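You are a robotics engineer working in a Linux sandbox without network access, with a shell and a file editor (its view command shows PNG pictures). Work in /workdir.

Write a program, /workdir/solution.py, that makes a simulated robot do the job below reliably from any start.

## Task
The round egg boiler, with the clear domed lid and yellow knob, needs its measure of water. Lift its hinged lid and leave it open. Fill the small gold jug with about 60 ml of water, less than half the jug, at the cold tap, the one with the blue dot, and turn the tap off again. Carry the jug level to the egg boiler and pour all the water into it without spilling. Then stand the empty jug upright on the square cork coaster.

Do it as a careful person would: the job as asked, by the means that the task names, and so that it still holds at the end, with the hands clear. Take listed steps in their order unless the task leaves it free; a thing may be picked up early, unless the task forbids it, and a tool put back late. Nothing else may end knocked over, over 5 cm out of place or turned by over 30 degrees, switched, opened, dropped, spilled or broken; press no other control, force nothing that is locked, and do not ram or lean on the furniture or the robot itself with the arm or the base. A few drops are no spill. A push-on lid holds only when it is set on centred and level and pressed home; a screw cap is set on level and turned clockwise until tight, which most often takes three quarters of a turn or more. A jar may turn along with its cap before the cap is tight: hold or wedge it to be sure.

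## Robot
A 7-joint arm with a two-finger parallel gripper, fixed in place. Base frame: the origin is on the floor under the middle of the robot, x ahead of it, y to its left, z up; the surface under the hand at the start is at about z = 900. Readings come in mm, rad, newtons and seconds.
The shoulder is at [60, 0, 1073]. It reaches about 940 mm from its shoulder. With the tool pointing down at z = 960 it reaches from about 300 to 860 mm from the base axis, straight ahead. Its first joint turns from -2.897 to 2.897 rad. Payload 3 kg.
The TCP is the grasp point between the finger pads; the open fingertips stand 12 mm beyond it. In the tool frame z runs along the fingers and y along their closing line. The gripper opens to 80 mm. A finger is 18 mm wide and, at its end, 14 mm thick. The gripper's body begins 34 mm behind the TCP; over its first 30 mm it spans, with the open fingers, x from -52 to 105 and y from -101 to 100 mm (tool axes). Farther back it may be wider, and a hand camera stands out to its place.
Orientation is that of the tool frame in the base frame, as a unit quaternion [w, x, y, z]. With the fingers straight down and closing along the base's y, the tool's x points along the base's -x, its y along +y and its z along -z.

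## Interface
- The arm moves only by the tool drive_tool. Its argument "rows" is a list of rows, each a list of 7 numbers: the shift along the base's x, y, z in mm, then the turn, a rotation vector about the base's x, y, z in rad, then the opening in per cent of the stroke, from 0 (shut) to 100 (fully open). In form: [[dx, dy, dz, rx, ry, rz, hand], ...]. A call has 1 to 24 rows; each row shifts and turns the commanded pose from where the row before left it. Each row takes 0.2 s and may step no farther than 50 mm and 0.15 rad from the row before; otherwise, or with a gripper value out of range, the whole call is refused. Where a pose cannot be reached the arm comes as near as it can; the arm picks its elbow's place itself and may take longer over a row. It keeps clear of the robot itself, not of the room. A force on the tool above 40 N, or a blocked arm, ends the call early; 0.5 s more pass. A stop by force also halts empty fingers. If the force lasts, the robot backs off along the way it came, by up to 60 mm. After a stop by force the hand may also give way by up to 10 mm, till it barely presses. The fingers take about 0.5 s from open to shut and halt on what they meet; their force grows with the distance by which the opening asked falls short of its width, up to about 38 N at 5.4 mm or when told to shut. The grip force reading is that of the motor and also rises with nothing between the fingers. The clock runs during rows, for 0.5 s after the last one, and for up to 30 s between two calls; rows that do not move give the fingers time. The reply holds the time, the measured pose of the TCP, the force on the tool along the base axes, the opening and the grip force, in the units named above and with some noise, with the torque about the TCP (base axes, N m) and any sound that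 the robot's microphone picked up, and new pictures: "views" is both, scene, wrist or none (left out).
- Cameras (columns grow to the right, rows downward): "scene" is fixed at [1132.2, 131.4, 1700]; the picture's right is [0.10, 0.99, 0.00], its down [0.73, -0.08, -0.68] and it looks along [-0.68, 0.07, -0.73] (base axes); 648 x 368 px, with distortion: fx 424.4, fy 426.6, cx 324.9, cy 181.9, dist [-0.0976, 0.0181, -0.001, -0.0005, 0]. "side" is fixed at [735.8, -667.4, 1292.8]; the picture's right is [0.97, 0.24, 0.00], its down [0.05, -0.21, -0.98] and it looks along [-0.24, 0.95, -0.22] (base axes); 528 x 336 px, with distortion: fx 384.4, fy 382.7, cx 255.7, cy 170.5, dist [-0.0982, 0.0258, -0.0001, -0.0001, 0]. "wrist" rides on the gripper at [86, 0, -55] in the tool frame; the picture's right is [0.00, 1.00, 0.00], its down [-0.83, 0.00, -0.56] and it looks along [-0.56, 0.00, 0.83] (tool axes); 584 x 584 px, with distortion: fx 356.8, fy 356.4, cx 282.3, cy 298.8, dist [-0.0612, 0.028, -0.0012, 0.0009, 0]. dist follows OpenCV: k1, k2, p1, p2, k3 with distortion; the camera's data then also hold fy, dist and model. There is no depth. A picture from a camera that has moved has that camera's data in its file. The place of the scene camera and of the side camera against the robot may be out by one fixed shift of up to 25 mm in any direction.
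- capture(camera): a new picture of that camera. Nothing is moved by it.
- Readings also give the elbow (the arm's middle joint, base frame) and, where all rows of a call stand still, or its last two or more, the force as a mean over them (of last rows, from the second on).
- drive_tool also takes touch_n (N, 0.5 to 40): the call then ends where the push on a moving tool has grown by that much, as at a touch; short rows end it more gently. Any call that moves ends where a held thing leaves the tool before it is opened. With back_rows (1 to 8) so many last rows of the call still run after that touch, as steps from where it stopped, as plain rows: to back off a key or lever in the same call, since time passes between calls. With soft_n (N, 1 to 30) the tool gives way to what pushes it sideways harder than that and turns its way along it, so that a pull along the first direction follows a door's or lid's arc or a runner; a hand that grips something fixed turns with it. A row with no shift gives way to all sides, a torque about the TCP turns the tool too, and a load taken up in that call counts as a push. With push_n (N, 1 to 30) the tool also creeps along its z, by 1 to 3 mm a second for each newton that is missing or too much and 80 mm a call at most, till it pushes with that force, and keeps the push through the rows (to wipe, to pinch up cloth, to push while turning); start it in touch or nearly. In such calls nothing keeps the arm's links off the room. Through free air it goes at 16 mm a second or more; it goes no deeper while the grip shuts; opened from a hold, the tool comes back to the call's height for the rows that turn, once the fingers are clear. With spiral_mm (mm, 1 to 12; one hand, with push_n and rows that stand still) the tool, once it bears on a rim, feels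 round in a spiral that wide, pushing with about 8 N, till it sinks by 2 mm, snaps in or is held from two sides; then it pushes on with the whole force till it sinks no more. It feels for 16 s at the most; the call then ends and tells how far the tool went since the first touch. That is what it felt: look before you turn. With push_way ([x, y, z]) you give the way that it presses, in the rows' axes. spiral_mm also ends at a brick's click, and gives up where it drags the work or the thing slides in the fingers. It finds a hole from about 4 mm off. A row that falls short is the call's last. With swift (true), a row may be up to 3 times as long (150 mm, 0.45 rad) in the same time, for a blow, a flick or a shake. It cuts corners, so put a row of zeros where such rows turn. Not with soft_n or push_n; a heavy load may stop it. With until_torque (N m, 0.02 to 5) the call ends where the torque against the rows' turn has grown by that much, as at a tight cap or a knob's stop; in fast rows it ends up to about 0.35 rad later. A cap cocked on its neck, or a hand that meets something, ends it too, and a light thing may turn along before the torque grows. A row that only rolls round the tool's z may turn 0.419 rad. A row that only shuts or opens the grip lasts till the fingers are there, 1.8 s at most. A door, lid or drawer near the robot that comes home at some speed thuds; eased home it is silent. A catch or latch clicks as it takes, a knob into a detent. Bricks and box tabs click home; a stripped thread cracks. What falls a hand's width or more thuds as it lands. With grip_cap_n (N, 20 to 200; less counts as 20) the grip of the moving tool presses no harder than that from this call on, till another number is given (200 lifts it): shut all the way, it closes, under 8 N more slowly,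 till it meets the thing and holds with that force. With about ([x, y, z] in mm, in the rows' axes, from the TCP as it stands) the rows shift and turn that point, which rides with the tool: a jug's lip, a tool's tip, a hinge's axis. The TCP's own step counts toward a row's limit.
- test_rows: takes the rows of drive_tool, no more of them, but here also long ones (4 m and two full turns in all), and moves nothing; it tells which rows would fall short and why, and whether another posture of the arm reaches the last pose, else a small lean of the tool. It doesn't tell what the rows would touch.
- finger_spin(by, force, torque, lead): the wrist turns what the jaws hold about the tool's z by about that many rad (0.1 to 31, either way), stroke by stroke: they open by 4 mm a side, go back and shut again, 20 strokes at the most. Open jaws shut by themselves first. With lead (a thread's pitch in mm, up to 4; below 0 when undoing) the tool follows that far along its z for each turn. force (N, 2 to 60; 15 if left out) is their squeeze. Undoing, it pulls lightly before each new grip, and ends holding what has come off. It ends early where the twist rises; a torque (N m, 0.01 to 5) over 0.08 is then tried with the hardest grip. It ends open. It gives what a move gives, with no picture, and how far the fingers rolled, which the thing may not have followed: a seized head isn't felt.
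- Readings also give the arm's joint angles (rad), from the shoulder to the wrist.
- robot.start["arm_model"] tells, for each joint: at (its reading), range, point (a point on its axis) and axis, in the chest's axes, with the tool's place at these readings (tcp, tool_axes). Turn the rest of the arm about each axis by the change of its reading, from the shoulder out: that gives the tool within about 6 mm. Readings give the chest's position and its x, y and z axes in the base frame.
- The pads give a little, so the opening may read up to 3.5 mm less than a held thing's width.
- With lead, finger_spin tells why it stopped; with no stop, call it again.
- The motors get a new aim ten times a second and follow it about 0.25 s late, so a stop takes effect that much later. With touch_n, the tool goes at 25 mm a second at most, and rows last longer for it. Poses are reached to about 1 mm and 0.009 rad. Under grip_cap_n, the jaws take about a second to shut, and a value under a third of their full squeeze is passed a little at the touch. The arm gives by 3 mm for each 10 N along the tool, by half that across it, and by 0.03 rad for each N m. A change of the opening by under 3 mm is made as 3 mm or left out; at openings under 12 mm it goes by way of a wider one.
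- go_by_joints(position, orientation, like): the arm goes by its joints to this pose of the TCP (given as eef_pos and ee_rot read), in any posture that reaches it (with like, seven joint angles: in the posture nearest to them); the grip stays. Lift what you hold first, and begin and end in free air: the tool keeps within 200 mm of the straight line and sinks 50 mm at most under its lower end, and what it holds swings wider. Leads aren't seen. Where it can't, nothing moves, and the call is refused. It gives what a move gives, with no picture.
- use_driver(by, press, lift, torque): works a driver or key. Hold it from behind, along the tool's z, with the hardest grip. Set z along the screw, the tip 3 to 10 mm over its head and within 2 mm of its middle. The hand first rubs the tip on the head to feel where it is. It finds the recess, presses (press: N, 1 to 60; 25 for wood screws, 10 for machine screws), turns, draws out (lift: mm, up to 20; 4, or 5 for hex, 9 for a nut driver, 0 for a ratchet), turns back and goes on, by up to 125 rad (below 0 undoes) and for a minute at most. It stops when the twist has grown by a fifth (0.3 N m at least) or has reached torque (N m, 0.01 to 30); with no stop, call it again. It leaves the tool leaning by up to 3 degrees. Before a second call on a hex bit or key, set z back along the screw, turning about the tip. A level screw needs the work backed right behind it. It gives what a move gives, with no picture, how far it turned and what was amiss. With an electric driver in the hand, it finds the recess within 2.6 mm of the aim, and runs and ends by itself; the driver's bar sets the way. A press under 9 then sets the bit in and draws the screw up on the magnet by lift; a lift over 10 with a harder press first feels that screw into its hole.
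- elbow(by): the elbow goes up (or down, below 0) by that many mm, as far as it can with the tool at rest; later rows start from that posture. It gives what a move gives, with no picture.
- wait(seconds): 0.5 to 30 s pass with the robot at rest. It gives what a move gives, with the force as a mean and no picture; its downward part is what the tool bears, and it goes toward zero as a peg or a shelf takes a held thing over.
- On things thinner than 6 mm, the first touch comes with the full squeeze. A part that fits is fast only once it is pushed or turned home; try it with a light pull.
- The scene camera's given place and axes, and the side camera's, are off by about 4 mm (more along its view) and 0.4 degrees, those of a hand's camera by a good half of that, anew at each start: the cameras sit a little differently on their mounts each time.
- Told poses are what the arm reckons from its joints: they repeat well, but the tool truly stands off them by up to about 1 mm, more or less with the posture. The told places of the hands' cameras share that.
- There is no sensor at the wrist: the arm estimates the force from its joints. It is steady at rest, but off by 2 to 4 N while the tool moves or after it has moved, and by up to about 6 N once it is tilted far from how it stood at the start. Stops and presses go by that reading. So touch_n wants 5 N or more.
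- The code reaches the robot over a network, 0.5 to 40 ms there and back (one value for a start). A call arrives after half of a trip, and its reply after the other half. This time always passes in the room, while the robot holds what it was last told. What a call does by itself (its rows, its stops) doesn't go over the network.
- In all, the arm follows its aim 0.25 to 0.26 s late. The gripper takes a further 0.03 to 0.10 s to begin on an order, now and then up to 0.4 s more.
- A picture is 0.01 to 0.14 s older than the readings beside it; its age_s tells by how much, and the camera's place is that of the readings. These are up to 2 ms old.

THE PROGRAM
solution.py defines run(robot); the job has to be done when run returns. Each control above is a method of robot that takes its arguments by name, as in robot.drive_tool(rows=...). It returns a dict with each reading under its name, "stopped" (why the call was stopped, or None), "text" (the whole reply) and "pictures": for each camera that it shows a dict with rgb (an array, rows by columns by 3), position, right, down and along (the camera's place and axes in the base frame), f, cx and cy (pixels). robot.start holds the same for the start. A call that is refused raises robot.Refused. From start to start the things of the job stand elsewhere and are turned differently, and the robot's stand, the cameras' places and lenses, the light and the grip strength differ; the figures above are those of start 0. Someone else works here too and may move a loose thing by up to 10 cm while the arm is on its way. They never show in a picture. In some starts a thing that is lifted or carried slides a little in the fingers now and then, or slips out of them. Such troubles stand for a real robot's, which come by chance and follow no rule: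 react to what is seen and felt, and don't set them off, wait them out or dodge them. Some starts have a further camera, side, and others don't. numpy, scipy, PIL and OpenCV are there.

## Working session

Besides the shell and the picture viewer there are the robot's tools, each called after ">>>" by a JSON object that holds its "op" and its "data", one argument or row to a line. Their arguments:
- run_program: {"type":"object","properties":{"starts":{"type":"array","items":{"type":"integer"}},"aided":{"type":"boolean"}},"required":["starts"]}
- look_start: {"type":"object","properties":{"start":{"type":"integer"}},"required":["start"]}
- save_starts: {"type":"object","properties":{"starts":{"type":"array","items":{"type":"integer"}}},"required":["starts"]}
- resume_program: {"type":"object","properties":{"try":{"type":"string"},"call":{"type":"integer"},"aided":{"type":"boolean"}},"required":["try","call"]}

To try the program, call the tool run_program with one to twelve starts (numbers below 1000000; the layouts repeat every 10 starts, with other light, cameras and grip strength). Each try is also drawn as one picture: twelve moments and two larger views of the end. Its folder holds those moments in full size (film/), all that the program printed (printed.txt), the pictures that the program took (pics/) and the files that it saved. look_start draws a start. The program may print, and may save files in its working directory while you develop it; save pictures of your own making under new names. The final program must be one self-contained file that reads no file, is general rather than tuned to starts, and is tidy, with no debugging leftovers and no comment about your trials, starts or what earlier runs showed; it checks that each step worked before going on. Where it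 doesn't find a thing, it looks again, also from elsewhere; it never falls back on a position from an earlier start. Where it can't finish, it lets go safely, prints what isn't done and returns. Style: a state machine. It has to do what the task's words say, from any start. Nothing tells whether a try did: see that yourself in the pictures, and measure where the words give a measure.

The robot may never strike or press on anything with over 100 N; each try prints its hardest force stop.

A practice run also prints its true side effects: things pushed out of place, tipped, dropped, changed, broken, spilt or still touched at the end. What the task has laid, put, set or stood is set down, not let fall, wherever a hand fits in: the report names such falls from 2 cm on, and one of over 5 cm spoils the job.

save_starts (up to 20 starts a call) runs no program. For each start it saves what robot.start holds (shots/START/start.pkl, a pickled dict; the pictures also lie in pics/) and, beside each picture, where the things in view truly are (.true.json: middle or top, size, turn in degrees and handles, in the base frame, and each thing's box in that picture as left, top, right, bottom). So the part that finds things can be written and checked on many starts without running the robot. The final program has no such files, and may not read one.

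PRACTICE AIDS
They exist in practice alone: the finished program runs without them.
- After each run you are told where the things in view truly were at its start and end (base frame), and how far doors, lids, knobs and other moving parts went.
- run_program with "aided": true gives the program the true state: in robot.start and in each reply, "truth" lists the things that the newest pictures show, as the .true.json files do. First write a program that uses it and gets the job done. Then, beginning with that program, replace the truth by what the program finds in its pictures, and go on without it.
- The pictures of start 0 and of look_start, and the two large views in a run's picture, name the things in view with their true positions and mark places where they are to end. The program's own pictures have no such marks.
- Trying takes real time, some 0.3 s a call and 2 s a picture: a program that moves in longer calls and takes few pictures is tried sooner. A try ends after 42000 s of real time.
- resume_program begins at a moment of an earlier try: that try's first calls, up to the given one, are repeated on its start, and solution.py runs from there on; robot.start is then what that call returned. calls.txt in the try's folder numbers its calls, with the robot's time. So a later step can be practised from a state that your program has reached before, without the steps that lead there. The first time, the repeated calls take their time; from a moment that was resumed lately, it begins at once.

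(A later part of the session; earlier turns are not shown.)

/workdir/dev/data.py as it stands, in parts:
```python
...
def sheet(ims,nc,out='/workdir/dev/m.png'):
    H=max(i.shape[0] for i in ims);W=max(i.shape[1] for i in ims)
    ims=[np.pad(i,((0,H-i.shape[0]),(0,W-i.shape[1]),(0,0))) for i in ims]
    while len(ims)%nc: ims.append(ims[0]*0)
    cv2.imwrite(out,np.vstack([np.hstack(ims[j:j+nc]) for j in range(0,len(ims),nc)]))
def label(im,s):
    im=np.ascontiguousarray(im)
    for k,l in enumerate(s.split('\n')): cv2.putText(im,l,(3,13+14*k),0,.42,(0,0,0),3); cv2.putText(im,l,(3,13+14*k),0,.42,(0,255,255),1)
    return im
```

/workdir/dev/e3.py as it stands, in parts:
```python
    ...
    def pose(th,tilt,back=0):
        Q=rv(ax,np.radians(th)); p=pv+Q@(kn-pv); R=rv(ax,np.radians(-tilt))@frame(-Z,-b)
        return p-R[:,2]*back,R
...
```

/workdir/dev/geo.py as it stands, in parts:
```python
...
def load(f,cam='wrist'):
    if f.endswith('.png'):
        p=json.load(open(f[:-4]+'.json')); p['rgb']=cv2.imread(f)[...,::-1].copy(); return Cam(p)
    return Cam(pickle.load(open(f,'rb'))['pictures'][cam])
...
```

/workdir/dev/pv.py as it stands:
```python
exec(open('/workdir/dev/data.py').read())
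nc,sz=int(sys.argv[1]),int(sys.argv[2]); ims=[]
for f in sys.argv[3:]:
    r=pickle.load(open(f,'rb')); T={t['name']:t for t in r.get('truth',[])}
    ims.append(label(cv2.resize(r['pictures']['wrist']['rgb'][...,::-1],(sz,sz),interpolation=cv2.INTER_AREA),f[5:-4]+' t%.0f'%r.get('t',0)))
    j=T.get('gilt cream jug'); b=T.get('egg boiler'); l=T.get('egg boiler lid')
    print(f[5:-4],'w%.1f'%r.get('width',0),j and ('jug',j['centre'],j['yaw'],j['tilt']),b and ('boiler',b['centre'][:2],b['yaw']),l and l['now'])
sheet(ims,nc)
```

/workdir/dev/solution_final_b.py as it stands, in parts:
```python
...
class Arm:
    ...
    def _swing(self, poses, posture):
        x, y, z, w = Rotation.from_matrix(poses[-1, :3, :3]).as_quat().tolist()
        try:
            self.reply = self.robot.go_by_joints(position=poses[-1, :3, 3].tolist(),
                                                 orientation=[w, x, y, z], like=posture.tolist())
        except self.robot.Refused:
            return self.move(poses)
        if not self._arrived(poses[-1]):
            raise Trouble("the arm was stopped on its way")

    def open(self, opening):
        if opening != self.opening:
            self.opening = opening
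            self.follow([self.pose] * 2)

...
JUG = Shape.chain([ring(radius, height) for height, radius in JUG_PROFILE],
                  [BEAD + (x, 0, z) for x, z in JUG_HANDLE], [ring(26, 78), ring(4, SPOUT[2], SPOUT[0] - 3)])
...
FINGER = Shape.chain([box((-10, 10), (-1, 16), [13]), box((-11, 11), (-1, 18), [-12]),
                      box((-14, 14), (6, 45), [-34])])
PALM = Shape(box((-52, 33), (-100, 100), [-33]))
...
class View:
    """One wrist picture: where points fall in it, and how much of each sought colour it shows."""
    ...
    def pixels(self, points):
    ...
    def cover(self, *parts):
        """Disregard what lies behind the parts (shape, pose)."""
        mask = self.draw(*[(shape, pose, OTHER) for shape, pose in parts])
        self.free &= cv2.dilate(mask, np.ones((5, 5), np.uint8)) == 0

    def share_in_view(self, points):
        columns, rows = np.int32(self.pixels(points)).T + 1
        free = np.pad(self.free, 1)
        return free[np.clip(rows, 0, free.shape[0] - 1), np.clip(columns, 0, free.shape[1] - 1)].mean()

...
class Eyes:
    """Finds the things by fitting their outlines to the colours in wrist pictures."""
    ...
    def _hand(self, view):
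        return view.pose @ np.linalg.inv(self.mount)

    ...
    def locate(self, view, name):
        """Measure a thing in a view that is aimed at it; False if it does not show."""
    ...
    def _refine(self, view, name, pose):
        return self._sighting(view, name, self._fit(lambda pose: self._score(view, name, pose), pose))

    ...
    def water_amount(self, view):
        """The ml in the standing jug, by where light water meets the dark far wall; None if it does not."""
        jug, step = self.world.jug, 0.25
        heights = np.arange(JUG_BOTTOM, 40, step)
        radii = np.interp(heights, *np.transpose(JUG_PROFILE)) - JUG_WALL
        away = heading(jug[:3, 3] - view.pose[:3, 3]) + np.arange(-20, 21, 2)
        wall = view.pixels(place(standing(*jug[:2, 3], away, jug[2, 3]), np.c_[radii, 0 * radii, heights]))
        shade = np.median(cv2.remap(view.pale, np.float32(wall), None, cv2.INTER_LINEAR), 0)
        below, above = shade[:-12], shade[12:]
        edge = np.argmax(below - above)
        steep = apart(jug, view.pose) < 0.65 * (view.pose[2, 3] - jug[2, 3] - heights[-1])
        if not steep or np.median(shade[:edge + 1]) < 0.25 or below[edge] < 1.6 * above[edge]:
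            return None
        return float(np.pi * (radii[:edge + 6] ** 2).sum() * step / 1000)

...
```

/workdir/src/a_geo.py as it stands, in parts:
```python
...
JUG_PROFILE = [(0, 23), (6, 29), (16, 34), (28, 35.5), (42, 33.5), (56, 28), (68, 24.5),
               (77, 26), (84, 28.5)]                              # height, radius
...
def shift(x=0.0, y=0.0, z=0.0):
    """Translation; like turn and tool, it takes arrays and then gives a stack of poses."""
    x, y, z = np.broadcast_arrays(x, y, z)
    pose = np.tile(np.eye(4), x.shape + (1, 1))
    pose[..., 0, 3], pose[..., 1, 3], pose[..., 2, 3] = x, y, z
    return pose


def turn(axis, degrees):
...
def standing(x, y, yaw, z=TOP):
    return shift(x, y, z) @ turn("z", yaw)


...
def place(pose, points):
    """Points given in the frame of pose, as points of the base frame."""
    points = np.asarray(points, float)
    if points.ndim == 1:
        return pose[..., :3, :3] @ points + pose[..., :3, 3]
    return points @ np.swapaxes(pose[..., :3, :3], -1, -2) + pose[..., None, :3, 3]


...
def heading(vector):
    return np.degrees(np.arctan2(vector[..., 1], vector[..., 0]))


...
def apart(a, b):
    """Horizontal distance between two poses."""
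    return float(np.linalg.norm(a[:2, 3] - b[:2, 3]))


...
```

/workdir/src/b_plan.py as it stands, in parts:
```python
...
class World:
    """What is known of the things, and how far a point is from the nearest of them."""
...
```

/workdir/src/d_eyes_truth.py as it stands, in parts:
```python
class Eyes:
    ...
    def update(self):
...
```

>>> {"op": "run_program", "data": {
  "starts": [80,82,83,86,89,92],
  "aided": true
}}

```text
start 80: the program ran to its end; ended at 595 s after 480 calls; force stops 0; side effects: gilt cream jug tipped; spilled 61 ml or g; gilt cream jug was dropped, not set down; something was spilt; picture: runs/041_start80/film.png
truly, at the start (base frame, mm): egg boiler lid middle [733.0, 177.0, 1014.0], turned to -0.0 degrees (shut 0.0, open 95.0); gilt cream jug middle [763.0, -60.0, 943.0], turned -62.0 degrees; egg boiler middle [729.0, 179.0, 935.0], turned -119.0 degrees; cork coaster middle [478.0, 52.0, 902.0], turned 56.0 degrees
truly, at the end (base frame, mm): egg boiler lid middle [848.0, 105.0, 1062.0], turned to 88.7 degrees (shut 0.0, open 95.0); gilt cream jug middle [731.0, 372.0, 927.0], turned 168.0 degrees; egg boiler middle [734.0, 177.0, 935.0], turned -122.0 degrees; cork coaster middle [474.0, 52.0, 902.0], turned 57.0 degrees; cold tap middle [640.0, 499.0, 1035.0], turned to -0.0 degrees (shut 0.0, open 90.0); egg boiler plug middle [862.0, 283.0, 922.0], turned 45.0 degrees; tied bunch of daffodils middle [842.0, 598.0, 1087.0], turned 45.0 degrees; egg boiler cord middle [921.0, 162.0, 916.0]; white flower jug middle [868.0, 592.0, 999.0], turned -77.0 degrees; hot tap middle [510.0, 637.0, 1035.0], turned to 0.0 degrees (shut 0.0, open 90.0); round mirror middle [1114.0, 364.0, 1151.0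], turned to -0.0 degrees (shut -25.0, open 15.0); mirror stand middle [1114.0, 364.0, 1041.0], turned 45.0 degrees; second net curtain middle [1124.0, 486.0, 1159.0], turned to -0.0 degrees (shut -4.0, open 80.0)
truly, parts that move: egg boiler lid turns from 0 (shut) to 95 (open) degrees: -0 at the start, -0 to 88.7 on the way, 88.7 at the end; cold tap turns from 0 (shut) to 90 (open) degrees: 0 at the start, 0 to 8.2 on the way, -0 at the end; egg boiler switch turns from 0 (shut) to 18 (open) degrees: 0 at the start, 0 to 0 on the way, 0 at the end; hot tap turns from 0 (shut) to 90 (open) degrees: 0 at the start, 0 to 0 on the way, 0 at the end; third net curtain turns from -4 (shut) to 80 (open) degrees: -0 at the start, -0 to -0 on the way, -0 at the end; soap drawer slides from 0 (shut) to 180 (open) mm: 0 at the start, 0 to 0 on the way, 0 at the end; round mirror turns from -25 (shut) to 15 (open) degrees: -0 at the start, -0 to -0 on the way, -0 at the end; washer programme dial turns from 0 (shut) to 225 (open) degrees: -0 at the start, -0 to -0 on the way, -0 at the end
[0 survey] [14 open_lid] lid 2/-0.0 [35 open_lid] lid 41/41.3 [56 open_lid] lid 88/88.4 [61 open_tap] [65 shift_jug] [92 open_tap] stream True lever 8.4/8.1 [111 fill_jug] water 88 flow 4.1 n 19 slid 6/5 [172 gauge] seen None wet True [179 drain_jug] slid 4/5 [246 gauge] seen 3 [249 fill_jug]   ! 265.1 drive_tool stopped in row 6: the held thing left the tool; the commanded pose is now the measured one [] [2.1, 2.5, 0.2]
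fill_jug: the arm did not get there (stopped in row 6: the held thing left the tool; the commanded pose is now the measured one)
[265 recover] [269 gauge] seen None wet False [275 fill_jug]   ! 291.4 drive_tool stopped in row 6: the held thing left the tool; the commanded pose is now the measured one [] [2.4, 1.6, -0.2]
fill_jug: the arm did not get there (stopped in row 6: the held thing left the tool; the commanded pose is now the measured one)
[291 recover] [295 gauge] seen None wet False [301 fill_jug] [304 shift_jug] [327 fill_jug] water 61 flow 4.3 n 13 [378 gauge] seen None wet True [385 shut_tap] stream False lever -0.1/-0.0 [405 pour] lid 88/88.4   ! 438.4 drive_tool stopped in row 8: the held thing left the tool; the commanded pose is now the measured one [] [2.7, -0.2, 0.6]
pour: the arm did not get there (stopped in row 8: the held thing left the tool; the commanded pose is now the measured one)
[438 recover] [442 gauge] (jug off 12mm -1deg) seen None (no jug) wet False [448 open_tap] (no jug) (jug off 14mm 3deg) [453 shift_jug] (no jug) (jug off 13mm 2deg) shift_jug: the jug has been moved
[467 recover] [471 open_tap] (no jug) (jug off 14mm 1deg) [475 shift_jug] (no jug) (jug off 13mm 2deg) shift_jug: the jug has been moved
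[488 recover] [492 open_tap] (no jug) (jug off 14mm 2deg) [496 shift_jug] (no jug) (jug off 13mm 3deg) shift_jug: the jug has been moved
[509 recover] [512 open_tap] (no jug) (jug off 15mm 2deg) [516 shift_jug] (no jug) (jug off 14mm 2deg) shift_jug: the jug has been moved
[530 recover] [533 open_tap] (no jug) (jug off 14mm 1deg) [537 shift_jug] (no jug) (jug off 15mm -0deg) shift_jug: the jug has been moved
[550 recover] [553 open_tap] (no jug) (jug off 14mm 1deg) [558 shift_jug] (no jug) (jug off 14mm 1deg) shift_jug: the jug has been moved
[571 recover] [574 open_tap] (no jug) (jug off 14mm 1deg) [579 shift_jug] (no jug) (jug off 14mm 2deg) shift_jug: the jug has been moved
[592 give_up] Not done: fill the jug, pour the water, stand the empty jug on the coaster

start 82: the program ran to its end; ended at 382 s after 279 calls; force stops 0; side effects: none; picture: runs/041_start82/film.png
truly, at the start (base frame, mm): egg boiler lid middle [351.0, 646.0, 1014.0], turned to -0.0 degrees (shut 0.0, open 95.0); gilt cream jug middle [453.0, 387.0, 943.0], turned -25.0 degrees; egg boiler middle [355.0, 644.0, 935.0], turned 74.0 degrees; cork coaster middle [292.0, 449.0, 904.0], turned 35.0 degrees
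truly, at the end (base frame, mm): egg boiler lid middle [218.0, 684.0, 1060.0], turned to 92.5 degrees (shut 0.0, open 95.0); gilt cream jug middle [300.0, 432.0, 949.0], turned -58.0 degrees; egg boiler middle [352.0, 643.0, 935.0], turned 73.0 degrees; cork coaster middle [292.0, 449.0, 904.0], turned 35.0 degrees; egg boiler switch middle [438.0, 604.0, 932.0], turned to 0.0 degrees (shut 0.0, open 18.0); cold tap middle [100.0, 805.0, 1035.0], turned to -0.0 degrees (shut 0.0, open 90.0); egg boiler cord middle [346.0, 771.0, 946.0]; egg boiler plug middle [409.0, 810.0, 921.0], turned 90.0 degrees
truly, parts that move: egg boiler lid turns from 0 (shut) to 95 (open) degrees: -0 at the start, -0 to 92.5 on the way, 92.5 at the end; cold tap turns from 0 (shut) to 90 (open) degrees: 0 at the start, 0 to 6.9 on the way, -0 at the end; hot tap turns from 0 (shut) to 90 (open) degrees: 0 at the start, 0 to 0 on the way, 0 at the end; third net curtain turns from -4 (shut) to 80 (open) degrees: -0 at the start, -0 to -0 on the way, -0 at the end; egg boiler switch turns from 0 (shut) to 18 (open) degrees: 0 at the start, 0 to 0 on the way, 0 at the end; round mirror turns from -25 (shut) to 15 (open) degrees: -0 at the start, -0 to -0 on the way, -0 at the end; washer programme dial turns from 0 (shut) to 225 (open) degrees: -0 at the start, -0 to -0 on the way, -0 at the end; soap drawer slides from 0 (shut) to 180 (open) mm: 0 at the start, 0 to 0 on the way, 0 at the end
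[0 survey] (taps off 7mm 0deg) [11 open_lid] lid 0/-0.0 [36 open_lid] lid 92/92.4 [41 open_tap] stream True lever 7.6/6.3 [69 fill_jug] water 88 flow 2.9 n 28 [139 gauge] seen 71 [144 drain_jug] [207 gauge] seen None wet False [214 fill_jug] water 62 flow 2.5 n 24 [279 gauge] seen 65 [283 shut_tap] stream False lever 0.6/-0.0 [308 pour] lid 92/92.4 [370 check] wet False lid 92/92.5 Done: about 62 ml poured.

start 83: the program ran to its end; ended at 241 s after 172 calls; force stops 0; side effects: none; picture: runs/041_start83/film.png
truly, at the start (base frame, mm): egg boiler lid middle [565.0, -583.0, 1014.0], turned to -0.0 degrees (shut 0.0, open 95.0); gilt cream jug middle [258.0, -698.0, 943.0], turned -168.0 degrees; egg boiler middle [561.0, -582.0, 935.0], turned -96.0 degrees; cork coaster middle [258.0, -527.0, 902.0], turned 163.0 degrees
truly, at the end (base frame, mm): egg boiler lid middle [698.0, -601.0, 1061.0], turned to 90.8 degrees (shut 0.0, open 95.0); gilt cream jug middle [268.0, -513.0, 948.0], turned 50.0 degrees; egg boiler middle [561.0, -585.0, 935.0], turned -97.0 degrees; cork coaster middle [258.0, -527.0, 902.0], turned 163.0 degrees; egg boiler switch middle [470.0, -563.0, 932.0], turned to 0.0 degrees (shut 0.0, open 18.0); cold tap middle [705.0, -300.0, 1035.0], turned to -0.0 degrees (shut 0.0, open 90.0); egg boiler plug middle [710.0, -612.0, 921.0], turned 0.0 degrees; egg boiler cord middle [678.0, -680.0, 923.0]; tied bunch of daffodils middle [918.0, -373.0, 1087.0], turned 0.0 degrees
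truly, parts that move: egg boiler lid turns from 0 (shut) to 95 (open) degrees: -0 at the start, -0 to 90.8 on the way, 90.8 at the end; hot tap turns from 0 (shut) to 90 (open) degrees: 0 at the start, 0 to 0 on the way, 0 at the end; cold tap turns from 0 (shut) to 90 (open) degrees: 0 at the start, 0 to 8.2 on the way, -0 at the end; third net curtain turns from -4 (shut) to 80 (open) degrees: -0 at the start, -0 to -0 on the way, -0 at the end; egg boiler switch turns from 0 (shut) to 18 (open) degrees: 0 at the start, 0 to 0 on the way, 0 at the end; soap drawer slides from 0 (shut) to 180 (open) mm: 0 at the start, 0 to 0 on the way, 0 at the end; round mirror turns from -25 (shut) to 15 (open) degrees: -0 at the start, -0 to -0 on the way, -0 at the end; second net curtain turns from -4 (shut) to 80 (open) degrees: -0 at the start, -0 to -0 on the way, -0 at the end
[0 survey] [19 open_lid] lid 0/-0.0 [37 open_lid] lid 36/35.8 [61 open_lid] lid 94/90.7 [67 open_tap] stream True lever 8.1/8.2 [89 fill_jug] water 89 flow 6.1 n 13 [144 gauge] seen 61 [149 shut_tap] stream False lever -0.1/-0.0 [168 pour] lid 94/90.7 [231 check] wet False lid 94/90.8 Done: about 65 ml poured.

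start 86: the program ran to its end; ended at 385 s after 282 calls; force stops 0; side effects: none; picture: runs/041_start86/film.png
truly, at the start (base frame, mm): egg boiler lid middle [554.0, 437.0, 1014.0], turned to -0.0 degrees (shut 0.0, open 95.0); gilt cream jug middle [297.0, 351.0, 943.0], turned -46.0 degrees; egg boiler middle [550.0, 437.0, 935.0], turned -88.0 degrees; cork coaster middle [143.0, 354.0, 902.0], turned 155.0 degrees; egg boiler switch middle [456.0, 445.0, 932.0], turned to 0.0 degrees (shut 0.0, open 18.0)
truly, at the end (base frame, mm): egg boiler lid middle [687.0, 441.0, 1061.0], turned to 90.0 degrees (shut 0.0, open 95.0); gilt cream jug middle [158.0, 356.0, 948.0], turned 17.0 degrees; egg boiler middle [550.0, 437.0, 935.0], turned -89.0 degrees; cork coaster middle [143.0, 354.0, 902.0], turned 155.0 degrees; egg boiler switch middle [457.0, 447.0, 932.0], turned to 0.0 degrees (shut 0.0, open 18.0); kitchen roll middle [817.0, 300.0, 1026.0], turned 45.0 degrees; egg boiler cord middle [653.0, 544.0, 916.0]; egg boiler plug middle [509.0, 637.0, 922.0], turned 45.0 degrees; round mirror middle [760.0, 718.0, 1151.0], turned to -0.0 degrees (shut -25.0, open 15.0); kitchen roll holder middle [817.0, 300.0, 1057.0], turned 45.0 degrees
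truly, parts that move: egg boiler lid turns from 0 (shut) to 95 (open) degrees: -0 at the start, -0 to 90 on the way, 90 at the end; egg boiler switch turns from 0 (shut) to 18 (open) degrees: 0 at the start, 0 to 0 on the way, 0 at the end; round mirror turns from -25 (shut) to 15 (open) degrees: -0 at the start, -0 to -0 on the way, -0 at the end; cold tap turns from 0 (shut) to 90 (open) degrees: 0 at the start, 0 to 8.3 on the way, -0 at the end; hot tap turns from 0 (shut) to 90 (open) degrees: 0 at the start, 0 to 0 on the way, 0 at the end; second net curtain turns from -4 (shut) to 80 (open) degrees: -0 at the start, -0 to -0 on the way, -0 at the end; third net curtain turns from -4 (shut) to 80 (open) degrees: -0 at the start, -0 to -0 on the way, -0 at the end; soap drawer slides from 0 (shut) to 180 (open) mm: 0 at the start, 0 to 0 on the way, 0 at the end
[0 survey] survey: cannot find the coaster
[35 recover] [35 survey] [38 open_lid] lid 0/-0.0 [58 open_lid] (boiler off 7mm -1deg) lid 45/46.0 [78 open_lid] lid 87/90.0 [83 open_tap] stream True lever 7.3/8.3 [106 fill_jug] slid 4/0 water 88 flow 4.2 n 19 slid 5/2 [166 gauge] seen 91 [174 drain_jug] slid 7/5 [230 gauge] seen None wet False [236 fill_jug] water 60 flow 4.6 n 11 [281 gauge] seen 57 [288 shut_tap] stream False lever -0.6/-0.0 [306 pour] lid 87/90.0 [372 check] wet False lid 87/90.0 Done: about 60 ml poured.

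start 89: the program ran to its end; ended at 109 s after 88 calls; force stops 0; side effects: none; picture: runs/041_start89/film.png
truly, at the start (base frame, mm): egg boiler lid middle [527.0, -568.0, 1014.0], turned to -0.0 degrees (shut 0.0, open 95.0); gilt cream jug middle [371.0, -813.0, 943.0], turned -179.0 degrees; egg boiler middle [523.0, -566.0, 935.0], turned -105.0 degrees; cork coaster middle [333.0, -596.0, 902.0], turned 143.0 degrees
truly, at the end (base frame, mm): egg boiler lid middle [655.0, -604.0, 1062.0], turned to 89.7 degrees (shut 0.0, open 95.0); gilt cream jug middle [378.0, -825.0, 943.0], turned 178.0 degrees; egg boiler middle [524.0, -568.0, 935.0], turned -106.0 degrees; cork coaster middle [333.0, -596.0, 902.0], turned 143.0 degrees; egg boiler switch middle [437.0, -531.0, 932.0], turned to 0.0 degrees (shut 0.0, open 18.0); soap drawer middle [311.0, -701.0, 767.0], slid to 0.0 (shut 0.0, open 180.0)
truly, parts that move: egg boiler lid turns from 0 (shut) to 95 (open) degrees: -0 at the start, -0 to 89.7 on the way, 89.7 at the end; hot tap turns from 0 (shut) to 90 (open) degrees: 0 at the start, 0 to 0 on the way, 0 at the end; cold tap turns from 0 (shut) to 90 (open) degrees: 0 at the start, 0 to 0 on the way, 0 at the end; third net curtain turns from -4 (shut) to 80 (open) degrees: -0 at the start, -0 to -0 on the way, -0 at the end; egg boiler switch turns from 0 (shut) to 18 (open) degrees: 0 at the start, 0 to 0 on the way, 0 at the end; soap drawer slides from 0 (shut) to 180 (open) mm: 0 at the start, 0 to 0 on the way, 0 at the end; round mirror turns from -25 (shut) to 15 (open) degrees: -0 at the start, -0 to -0 on the way, -0 at the end; washer programme dial turns from 0 (shut) to 225 (open) degrees: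 -0 at the start, -0 to -0 on the way, -0 at the end
[0 survey] [18 open_lid] lid 0/-0.0 [36 open_lid] lid 36/36.0 [58 open_lid] lid 90/89.7 [64 open_tap] [66 shift_jug]   ! 78.7 drive_tool stopped in row 3: the held thing left the tool; the commanded pose is now the measured one [] [0.4, 0.4, -1.1]
shift_jug: the arm did not get there (stopped in row 3: the held thing left the tool; the commanded pose is now the measured one)
[79 recover] [83 gauge] seen None gauge: no way to look
[84 recover] [86 gauge] seen None gauge: no way to look
[87 recover] [89 gauge] seen None gauge: no way to look
[90 recover] [92 gauge] seen None gauge: no way to look
[93 recover] [95 gauge] seen None gauge: no way to look
[96 recover] [97 gauge] seen None gauge: no way to look
[98 recover] [100 gauge] seen None gauge: no way to look
[102 recover] [103 gauge] seen None gauge: no way to look
[104 recover] [106 gauge] seen None gauge: no way to look
[108 give_up] Not done: fill the jug, pour the water, stand the empty jug on the coaster

start 92: the program ran to its end; ended at 379 s after 265 calls; force stops 0; side effects: none; picture: runs/041_start92/film.png
truly, at the start (base frame, mm): egg boiler lid middle [350.0, 646.0, 1014.0], turned to -0.0 degrees (shut 0.0, open 95.0); gilt cream jug middle [453.0, 388.0, 943.0], turned -25.0 degrees; egg boiler middle [355.0, 644.0, 935.0], turned 74.0 degrees; cork coaster middle [292.0, 449.0, 904.0], turned 35.0 degrees; hot tap middle [-90.0, 811.0, 1035.0], turned to 0.0 degrees (shut 0.0, open 90.0); cold tap middle [100.0, 805.0, 1035.0], turned to 0.0 degrees (shut 0.0, open 90.0)
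truly, at the end (base frame, mm): egg boiler lid middle [218.0, 687.0, 1060.0], turned to 92.1 degrees (shut 0.0, open 95.0); gilt cream jug middle [303.0, 433.0, 949.0], turned -57.0 degrees; egg boiler middle [352.0, 647.0, 935.0], turned 73.0 degrees; cork coaster middle [292.0, 449.0, 904.0], turned 35.0 degrees; egg boiler switch middle [438.0, 608.0, 932.0], turned to 0.0 degrees (shut 0.0, open 18.0); cold tap middle [100.0, 805.0, 1035.0], turned to -0.0 degrees (shut 0.0, open 90.0); egg boiler cord middle [347.0, 773.0, 946.0]; egg boiler plug middle [410.0, 810.0, 922.0], turned 90.0 degrees
truly, parts that move: egg boiler lid turns from 0 (shut) to 95 (open) degrees: -0 at the start, -0 to 92.1 on the way, 92.1 at the end; hot tap turns from 0 (shut) to 90 (open) degrees: 0 at the start, 0 to 0 on the way, 0 at the end; cold tap turns from 0 (shut) to 90 (open) degrees: 0 at the start, 0 to 8.3 on the way, -0 at the end; egg boiler switch turns from 0 (shut) to 18 (open) degrees: 0 at the start, 0 to 0 on the way, 0 at the end; third net curtain turns from -4 (shut) to 80 (open) degrees: -0 at the start, -0 to -0 on the way, -0 at the end; round mirror turns from -25 (shut) to 15 (open) degrees: -0 at the start, -0 to -0 on the way, -0 at the end; soap drawer slides from 0 (shut) to 180 (open) mm: 0 at the start, 0 to 0 on the way, 0 at the end; washer programme dial turns from 0 (shut) to 225 (open) degrees: -0 at the start, -0 to -0 on the way, -0 at the end
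[0 survey] [20 open_lid] lid 0/-0.0 [49 open_lid] lid 93/92.0 [54 open_tap] stream True lever 8.1/7.9 [83 fill_jug] water 88 flow 4.2 n 19 [146 gauge] seen 92 [151 drain_jug] slid 5/4 [213 gauge] seen 3 [218 fill_jug] water 60 flow 4.4 n 12 [270 gauge] seen 57 [275 shut_tap] stream False lever 0.8/-0.0 [300 pour] lid 93/92.0 [367 check] wet False lid 93/92.1 Done: about 60 ml poured.
```

View /workdir/runs/041_start80/film.png

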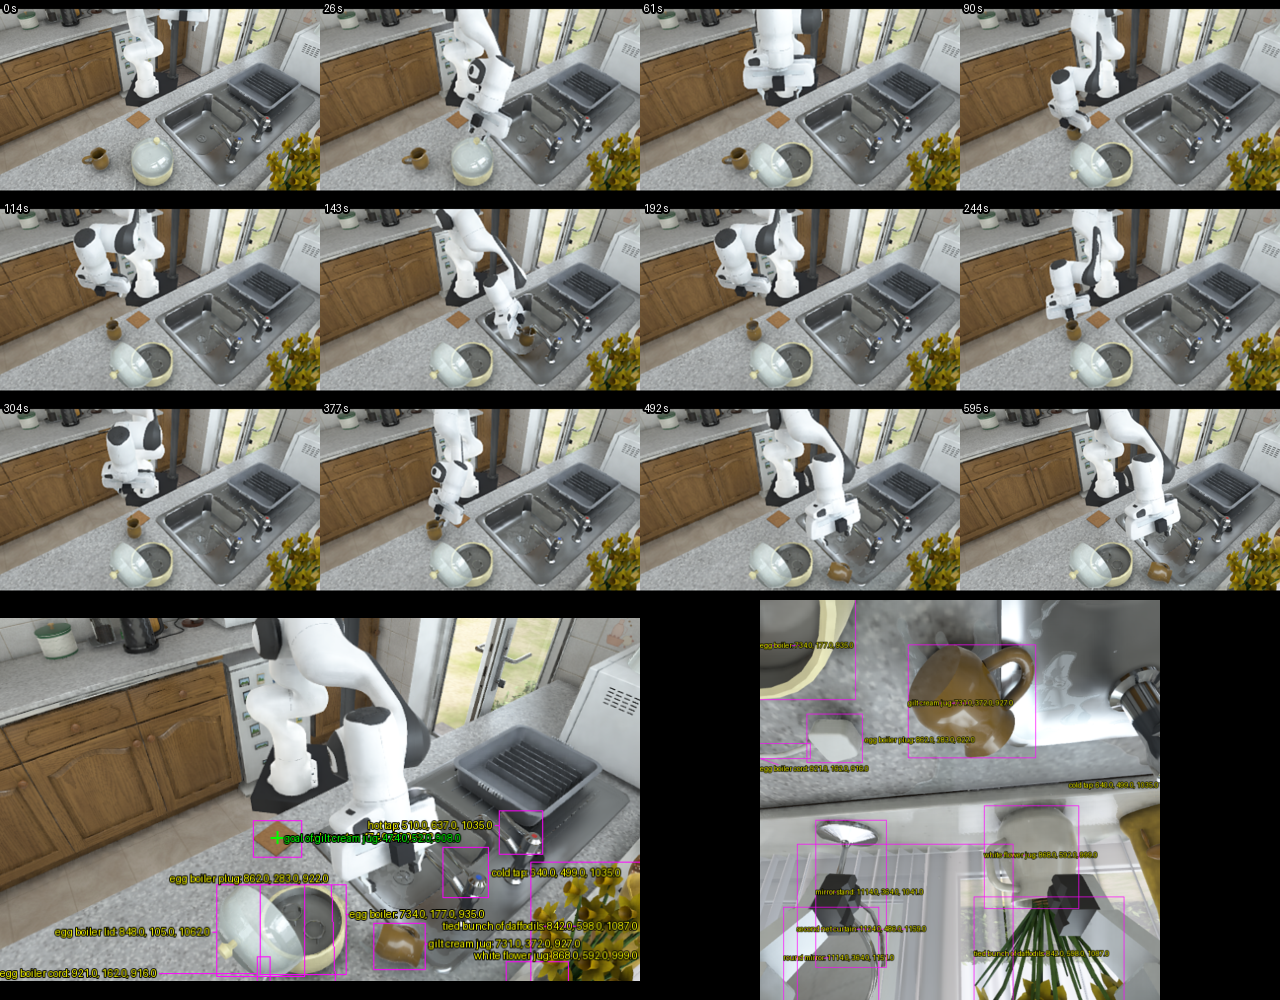

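```bash
cd /workdir; cp dev/solution_final_b.py solution.py; ls runs/041_start80/*.pkl | xargs -n1 basename | sed -n 20,125p | sed 's/.pkl//' | tr '\n' ' '; echo; awk '$2>400 && $2<446 {print $1,$2,$4}' runs/041_start80/calls.txt | sed 's/drive_tool/d/;s/go_by_joints/g/;s/capture/C/;s/wait/w/' | tr '\n' ';'
```

```text
019_move_jug 020_move_jug 021_find 022_stream 023_find 024_confirm 025_confirm 026_confirm 027_confirm 028_take_jug 029_move_jug 030_move_jug 031_move_jug 032_move_jug 033_move_jug 034_move_jug 035_move_jug 036_find 037_jug_has_water 038_find 039_confirm 040_confirm 041_confirm 042_confirm 043_take_jug 044_move_jug 045_move_jug 046_move_jug 047_move_jug 048_move_jug 049_find 050_find 051_confirm 052_confirm 053_confirm 054_confirm 055_take_jug 056_move_jug 057_find 058_jug_has_water 059_find 060_confirm 061_confirm 062_confirm 063_confirm 064_take_jug 065_move_jug 066_find 067_jug_has_water 068_find 069_find 070_confirm 071_confirm 072_confirm 073_confirm 074_take_jug 075_move_jug 076_move_jug 077_move_jug 078_find 079_confirm 080_confirm 081_confirm 082_confirm 083_take_jug 084_move_jug 085_move_jug 086_move_jug 087_move_jug 088_move_jug 089_move_jug 090_move_jug 091_find 092_jug_has_water 093_stream 094_find 095_find 096_find 097_confirm 098_confirm 099_confirm 100_confirm 101_take_jug 102_move_jug 103_move_jug 104_confirm 105_find 106_jug_has_water 107_find 108_find 109_find 110_find 111_confirm 112_confirm 113_confirm 114_find 115_find 116_find 117_find 118_confirm 119_confirm 120_confirm 121_find 122_find 123_find 124_find 
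318 400.8 d;319 401.9 d;320 403.4 g;321 404.8 g;322 404.8 C;323 406.7 g;324 408.4 g;325 408.4 C;326 411.9 g;327 413.4 g;328 413.4 C;329 415.0 g;330 415.0 C;331 420.1 d;332 422.3 g;333 423.1 d;334 423.1 C;335 424.3 d;336 424.4 C;337 425.4 d;338 425.5 C;339 426.7 d;340 426.8 C;341 428.2 d;342 428.3 C;343 431.6 d;344 431.6 C;345 436.1 d;346 436.1 C;347 436.3 C;348 438.4 d;349 439.6 d;350 440.7 d;351 442.2 d;352 443.4 d;
```

```bash
cd /workdir; python3 dev/pv.py 4 320 runs/041_start80/055*.pkl runs/041_start80/056*.pkl runs/041_start80/064*.pkl runs/041_start80/065*.pkl runs/041_start80/10[1-5]*.pkl runs/041_start80/083*.pkl runs/041_start80/08[57]*.pkl | cut -c1-200; awk '$2>255 && $2<293 {print $1,$2,$4}' runs/041_start80/calls.txt | sed 's/drive_tool/d/;s/go_by_joints/g/;s/capture/C/;s/wait/w/' | tr '\n' ';'
```

```text
041_start80/055_take_jug w11.5 ('jug', [586.0, -42.0, 943.0], -153.0, 0) ('boiler', [733.0, 178.0], -122.0) 88.4
041_start80/056_move_jug w11.5 ('jug', [585.0, -42.0, 977.0], -153.0, 0) ('boiler', [733.0, 178.0], -122.0) 88.4
041_start80/064_take_jug w11.5 ('jug', [570.0, 19.0, 943.0], -158.0, 0) ('boiler', [733.0, 178.0], -122.0) 88.4
041_start80/065_move_jug w11.5 ('jug', [570.0, 18.0, 978.0], -158.0, 0) ('boiler', [733.0, 178.0], -122.0) 88.4
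041_start80/101_take_jug w11.5 ('jug', [584.0, -23.0, 943.0], 147.0, 0) ('boiler', [733.0, 178.0], -122.0) 88.4
041_start80/102_move_jug w11.5 ('jug', [583.0, -23.0, 1038.0], 147.0, 0) ('boiler', [733.0, 178.0], -122.0) 88.4
041_start80/103_move_jug w11.5 ('jug', [716.0, 244.0, 1063.0], 106.0, 1) ('boiler', [733.0, 178.0], -122.0) 88.4
041_start80/104_confirm w11.5 ('jug', [716.0, 244.0, 1063.0], 106.0, 1) ('boiler', [733.0, 178.0], -122.0) 88.4
041_start80/105_find w80.1 ('jug', [731.0, 372.0, 927.0], 168.0, 95) ('boiler', [734.0, 177.0], -122.0) 88.7
041_start80/083_take_jug w11.5 ('jug', [583.0, -31.0, 943.0], 174.0, 0) ('boiler', [733.0, 178.0], -122.0) 88.4
041_start80/085_move_jug w11.5 ('jug', [473.0, 364.0, 985.0], -150.0, 0) ('boiler', [733.0, 178.0], -122.0) 88.4
041_start80/087_move_jug w11.5 ('jug', [472.0, 364.0, 985.0], -150.0, 0) ('boiler', [733.0, 178.0], -122.0) 88.4
184 255.8 g;185 256.5 d;186 256.5 C;187 257.8 d;188 257.9 C;189 259.0 d;190 259.0 C;191 260.3 d;192 260.3 C;193 261.8 d;194 261.8 C;195 263.3 d;196 263.3 C;197 265.1 d;198 266.2 d;199 267.3 d;200 268.9 d;201 270.0 d;202 271.7 g;203 273.3 g;204 273.3 C;205 275.2 g;206 275.2 C;207 277.4 g;208 277.4 C;209 279.4 d;210 281.0 g;211 282.6 g;212 283.3 d;213 283.3 C;214 284.6 d;215 284.6 C;216 285.6 d;217 285.7 C;218 286.8 d;219 286.8 C;220 288.2 d;221 288.3 C;222 289.8 d;223 289.8 C;224 291.4 d;225 292.6 d;
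```

View /workdir/dev/m.png

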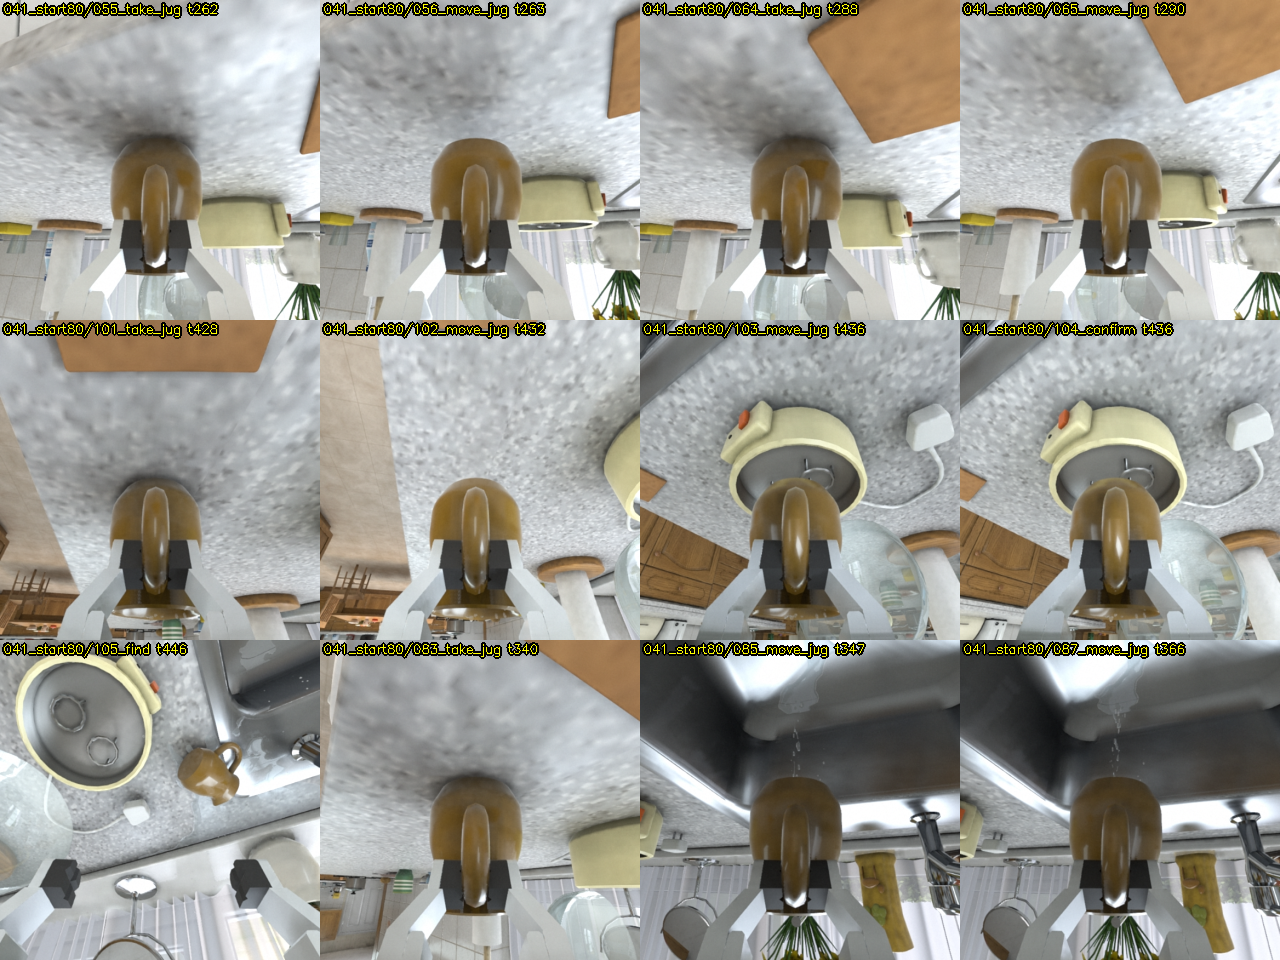

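```bash
cd /workdir; cat > dev/tg.py <<'E'
import sys,pickle,glob; sys.path.insert(0,'/workdir/dev')
import numpy as np, cv2
exec(''.join(open(f'/workdir/src/{n}.py').read() for n in ('a_geo','b_plan','c_arm','d_eyes')))
from data import sheet,label,poses
def gauge_frames(pat):
    for d in sorted(glob.glob('/workdir/runs/'+pat)):
        fs=sorted(glob.glob(d+'/[0-9][0-9][0-9]_*.pkl'))
        for a,b in zip(fs,fs[1:]):
            if a.endswith('move_jug.pkl') and b.endswith('find.pkl'): yield b
if __name__=='__main__':
  ims=[]
  for f in gauge_frames(sys.argv[1]):
    r=pickle.load(open(f,'rb')); v=View(r['pictures']['wrist']); w=World(); vars(w).update(r['world'])
    E=Eyes.__new__(Eyes); E.world=w
    if w.jug is None or not E.locate(v,'jug'): continue
    amt=E.water_amount(v); jug=w.jug
    c=v.pixels(place(jug,(0,0,70))); k=4; h=50
    M=np.array([[k,0,k*(h-c[0])],[0,k,k*(h-c[1])]],float)
    im=cv2.warpAffine(r['pictures']['wrist']['rgb'][...,::-1],M,(2*h*k,2*h*k),flags=cv2.INTER_CUBIC)
    im=np.uint8(255*(im/255.)**0.6)
    away=heading(jug[:3,3]-v.pose[:3,3])
    for z,col in ((14,(255,0,0)),(24,(0,255,0)),(32,(0,0,255))):
        rad=np.interp(z,*np.transpose(JUG_PROFILE))-2
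        for da in (-40,-30,30,40):
            p=v.pixels(place(standing(*jug[:2,3],away+da,jug[2,3]),(rad,0,z))); cv2.circle(im,tuple(int(x) for x in M@np.r_[p,1]),2,col,-1)
    sl=np.degrees(np.arctan2(apart(jug,v.pose),v.pose[2,3]-jug[2,3]-24))
    ims.append(label(im,f"{f[18:-9]} {amt and round(amt)} slant {sl:.0f}"))
  print(len(ims)); sheet([cv2.resize(i,(320,320),interpolation=cv2.INTER_AREA) for i in ims[:20]],5)
E
python3 dev/tg.py "041_start*"
```

```text
21
```

View /workdir/dev/m.png

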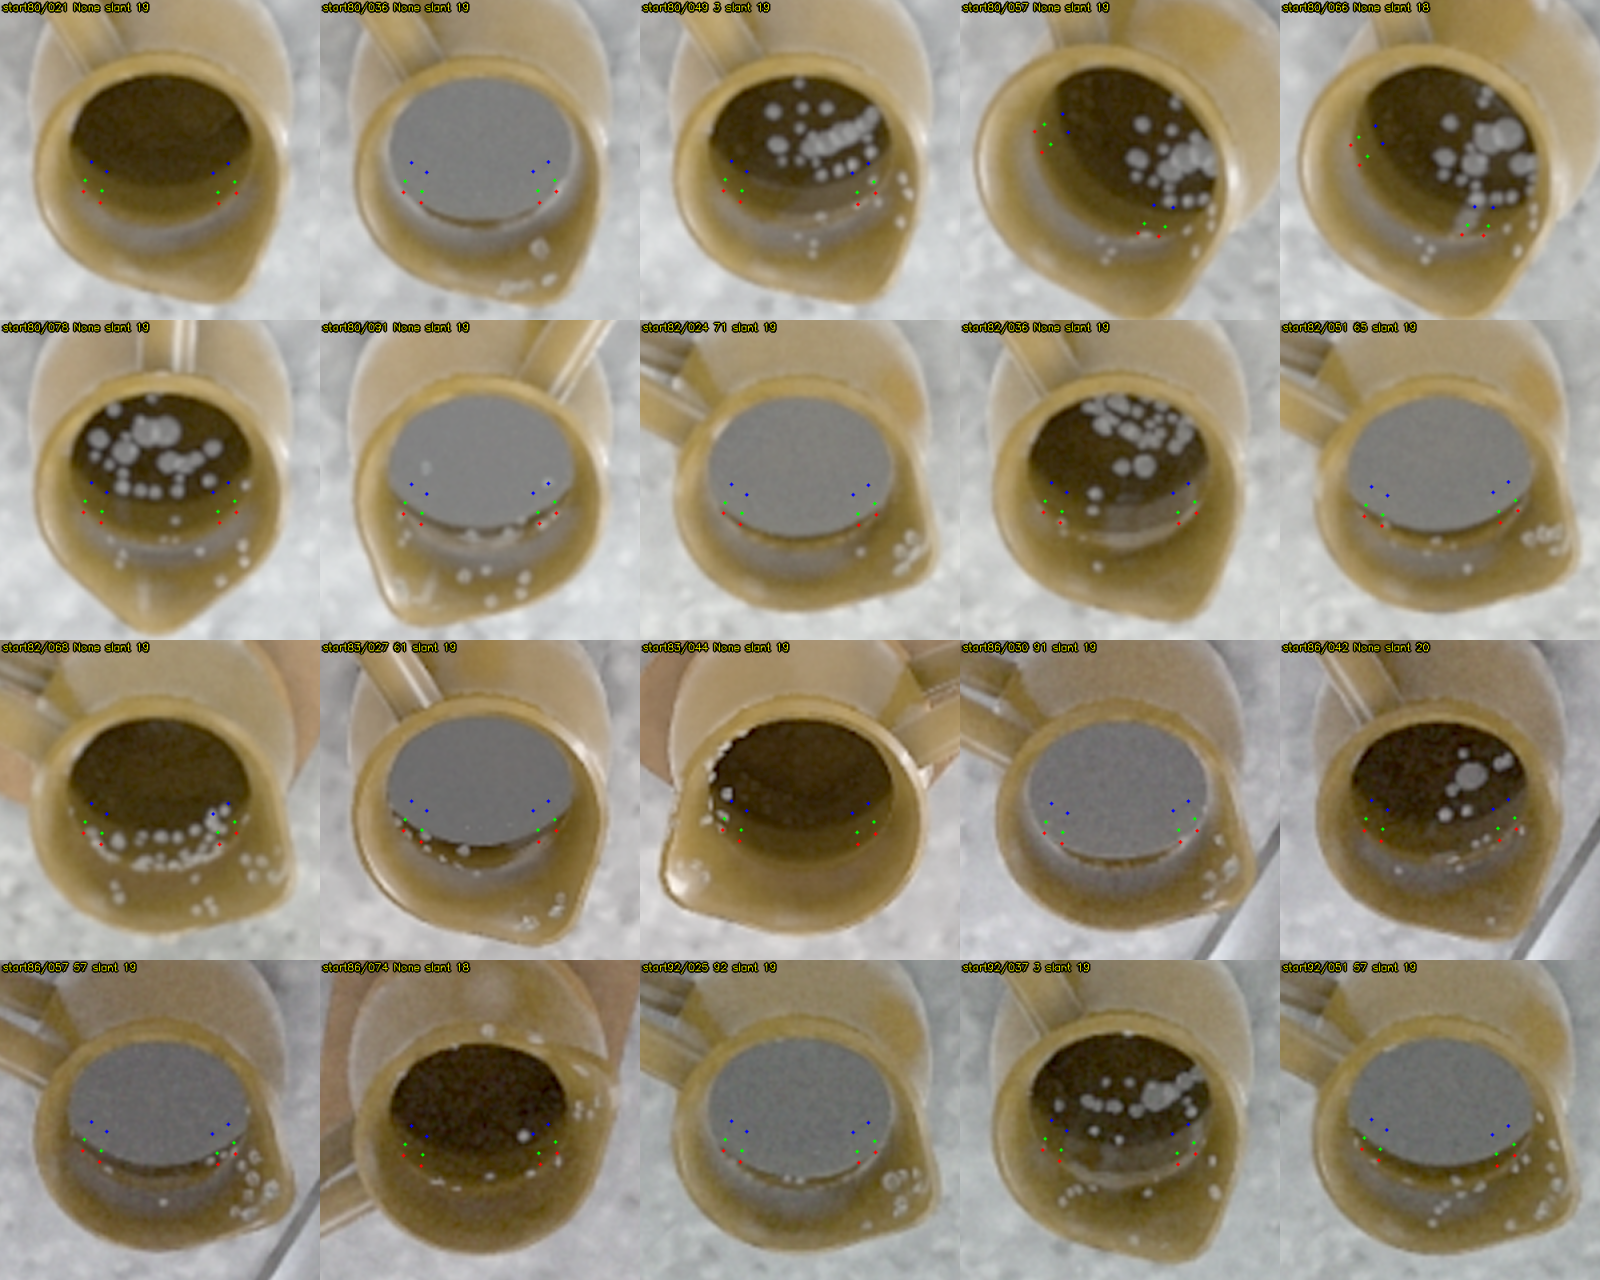

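```bash
cd /workdir; cat > dev/tg2.py <<'E'
import sys,pickle,glob,re; sys.path.insert(0,'/workdir/dev')
import numpy as np, cv2
src=''.join(open(f'/workdir/src/{n}.py').read() for n in ('a_geo','b_plan','c_arm','d_eyes')).replace('< 0.65 *','< 9 *')
exec(src)
from data import sheet,label
ims=[]
for d in sorted(glob.glob('/workdir/runs/029_*')+glob.glob('/workdir/runs/041_start[89][236]')):
    fs=sorted(glob.glob(d+'/[0-9][0-9][0-9]_*.pkl'))
    tk=[i for i,f in enumerate(fs) if f.endswith('take_jug.pkl')][-1]
    lo=max(i for i in range(tk) if fs[i].endswith('move_jug.pkl'))
    out=[]
    for f in fs[lo+1:tk]:
        r=pickle.load(open(f,'rb')); v=View(r['pictures']['wrist']); w=World(); vars(w).update(r['world'])
        E=Eyes.__new__(Eyes); E.world=w; E.mount=np.linalg.inv(shift(*r['eef_pos'])@np.block([[Rotation.from_quat(np.roll(r['ee_rot'],-1)).as_matrix(),np.zeros((3,1))],[np.zeros((1,3)),1]]))@v.pose
        hand,gap=E._hand(v),shift(y=r['width']/2); v.cover((PALM,hand),(FINGER,hand@gap),(FINGER,hand@turn('z',180)@gap))
        if v.share_in_view(place(w.jug,JUG.points))<0.95: continue
        s=E._refine(v,'jug',w.jug)
        if s.match<.7: continue
        w.jug=jug=s.pose
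        sl=np.degrees(np.arctan2(apart(jug,v.pose),v.pose[2,3]-jug[2,3]-24)); D=np.linalg.norm(v.pose[:3,3]-place(jug,(0,0,40)))
        if sl>50: continue
        amt=E.water_amount(v); out.append(f'{sl:.0f}°/{D:.0f}: {amt and round(amt)}')
        if 23<sl<48:
            c=v.pixels(place(jug,(0,0,70))); k=D/100; h=120/k
            M=np.array([[k,0,k*(h-c[0])],[0,k,k*(h-c[1])]],float)
            im=np.uint8(255*(cv2.warpAffine(r['pictures']['wrist']['rgb'][...,::-1],M,(240,240),flags=cv2.INTER_CUBIC)/255.)**0.6)
            ims.append(label(im,f'{d[-2:]} '+out[-1].replace('°','')))
    print(d[-11:],'  '.join(out))
sheet(ims[:18],6)
E
python3 dev/tg2.py
```

```text
Traceback (most recent call last):
  File "/workdir/dev/tg2.py", line 14, in <module>
    E=Eyes.__new__(Eyes); E.world=w; E.mount=np.linalg.inv(shift(*r['eef_pos'])@np.block([[Rotation.from_quat(np.roll(r['ee_rot'],-1)).as_matrix(),np.zeros((3,1))],[np.zeros((1,3)),1]]))@v.pose
                                                                  ~^^^^^^^^^^^
KeyError: 'eef_pos'
```

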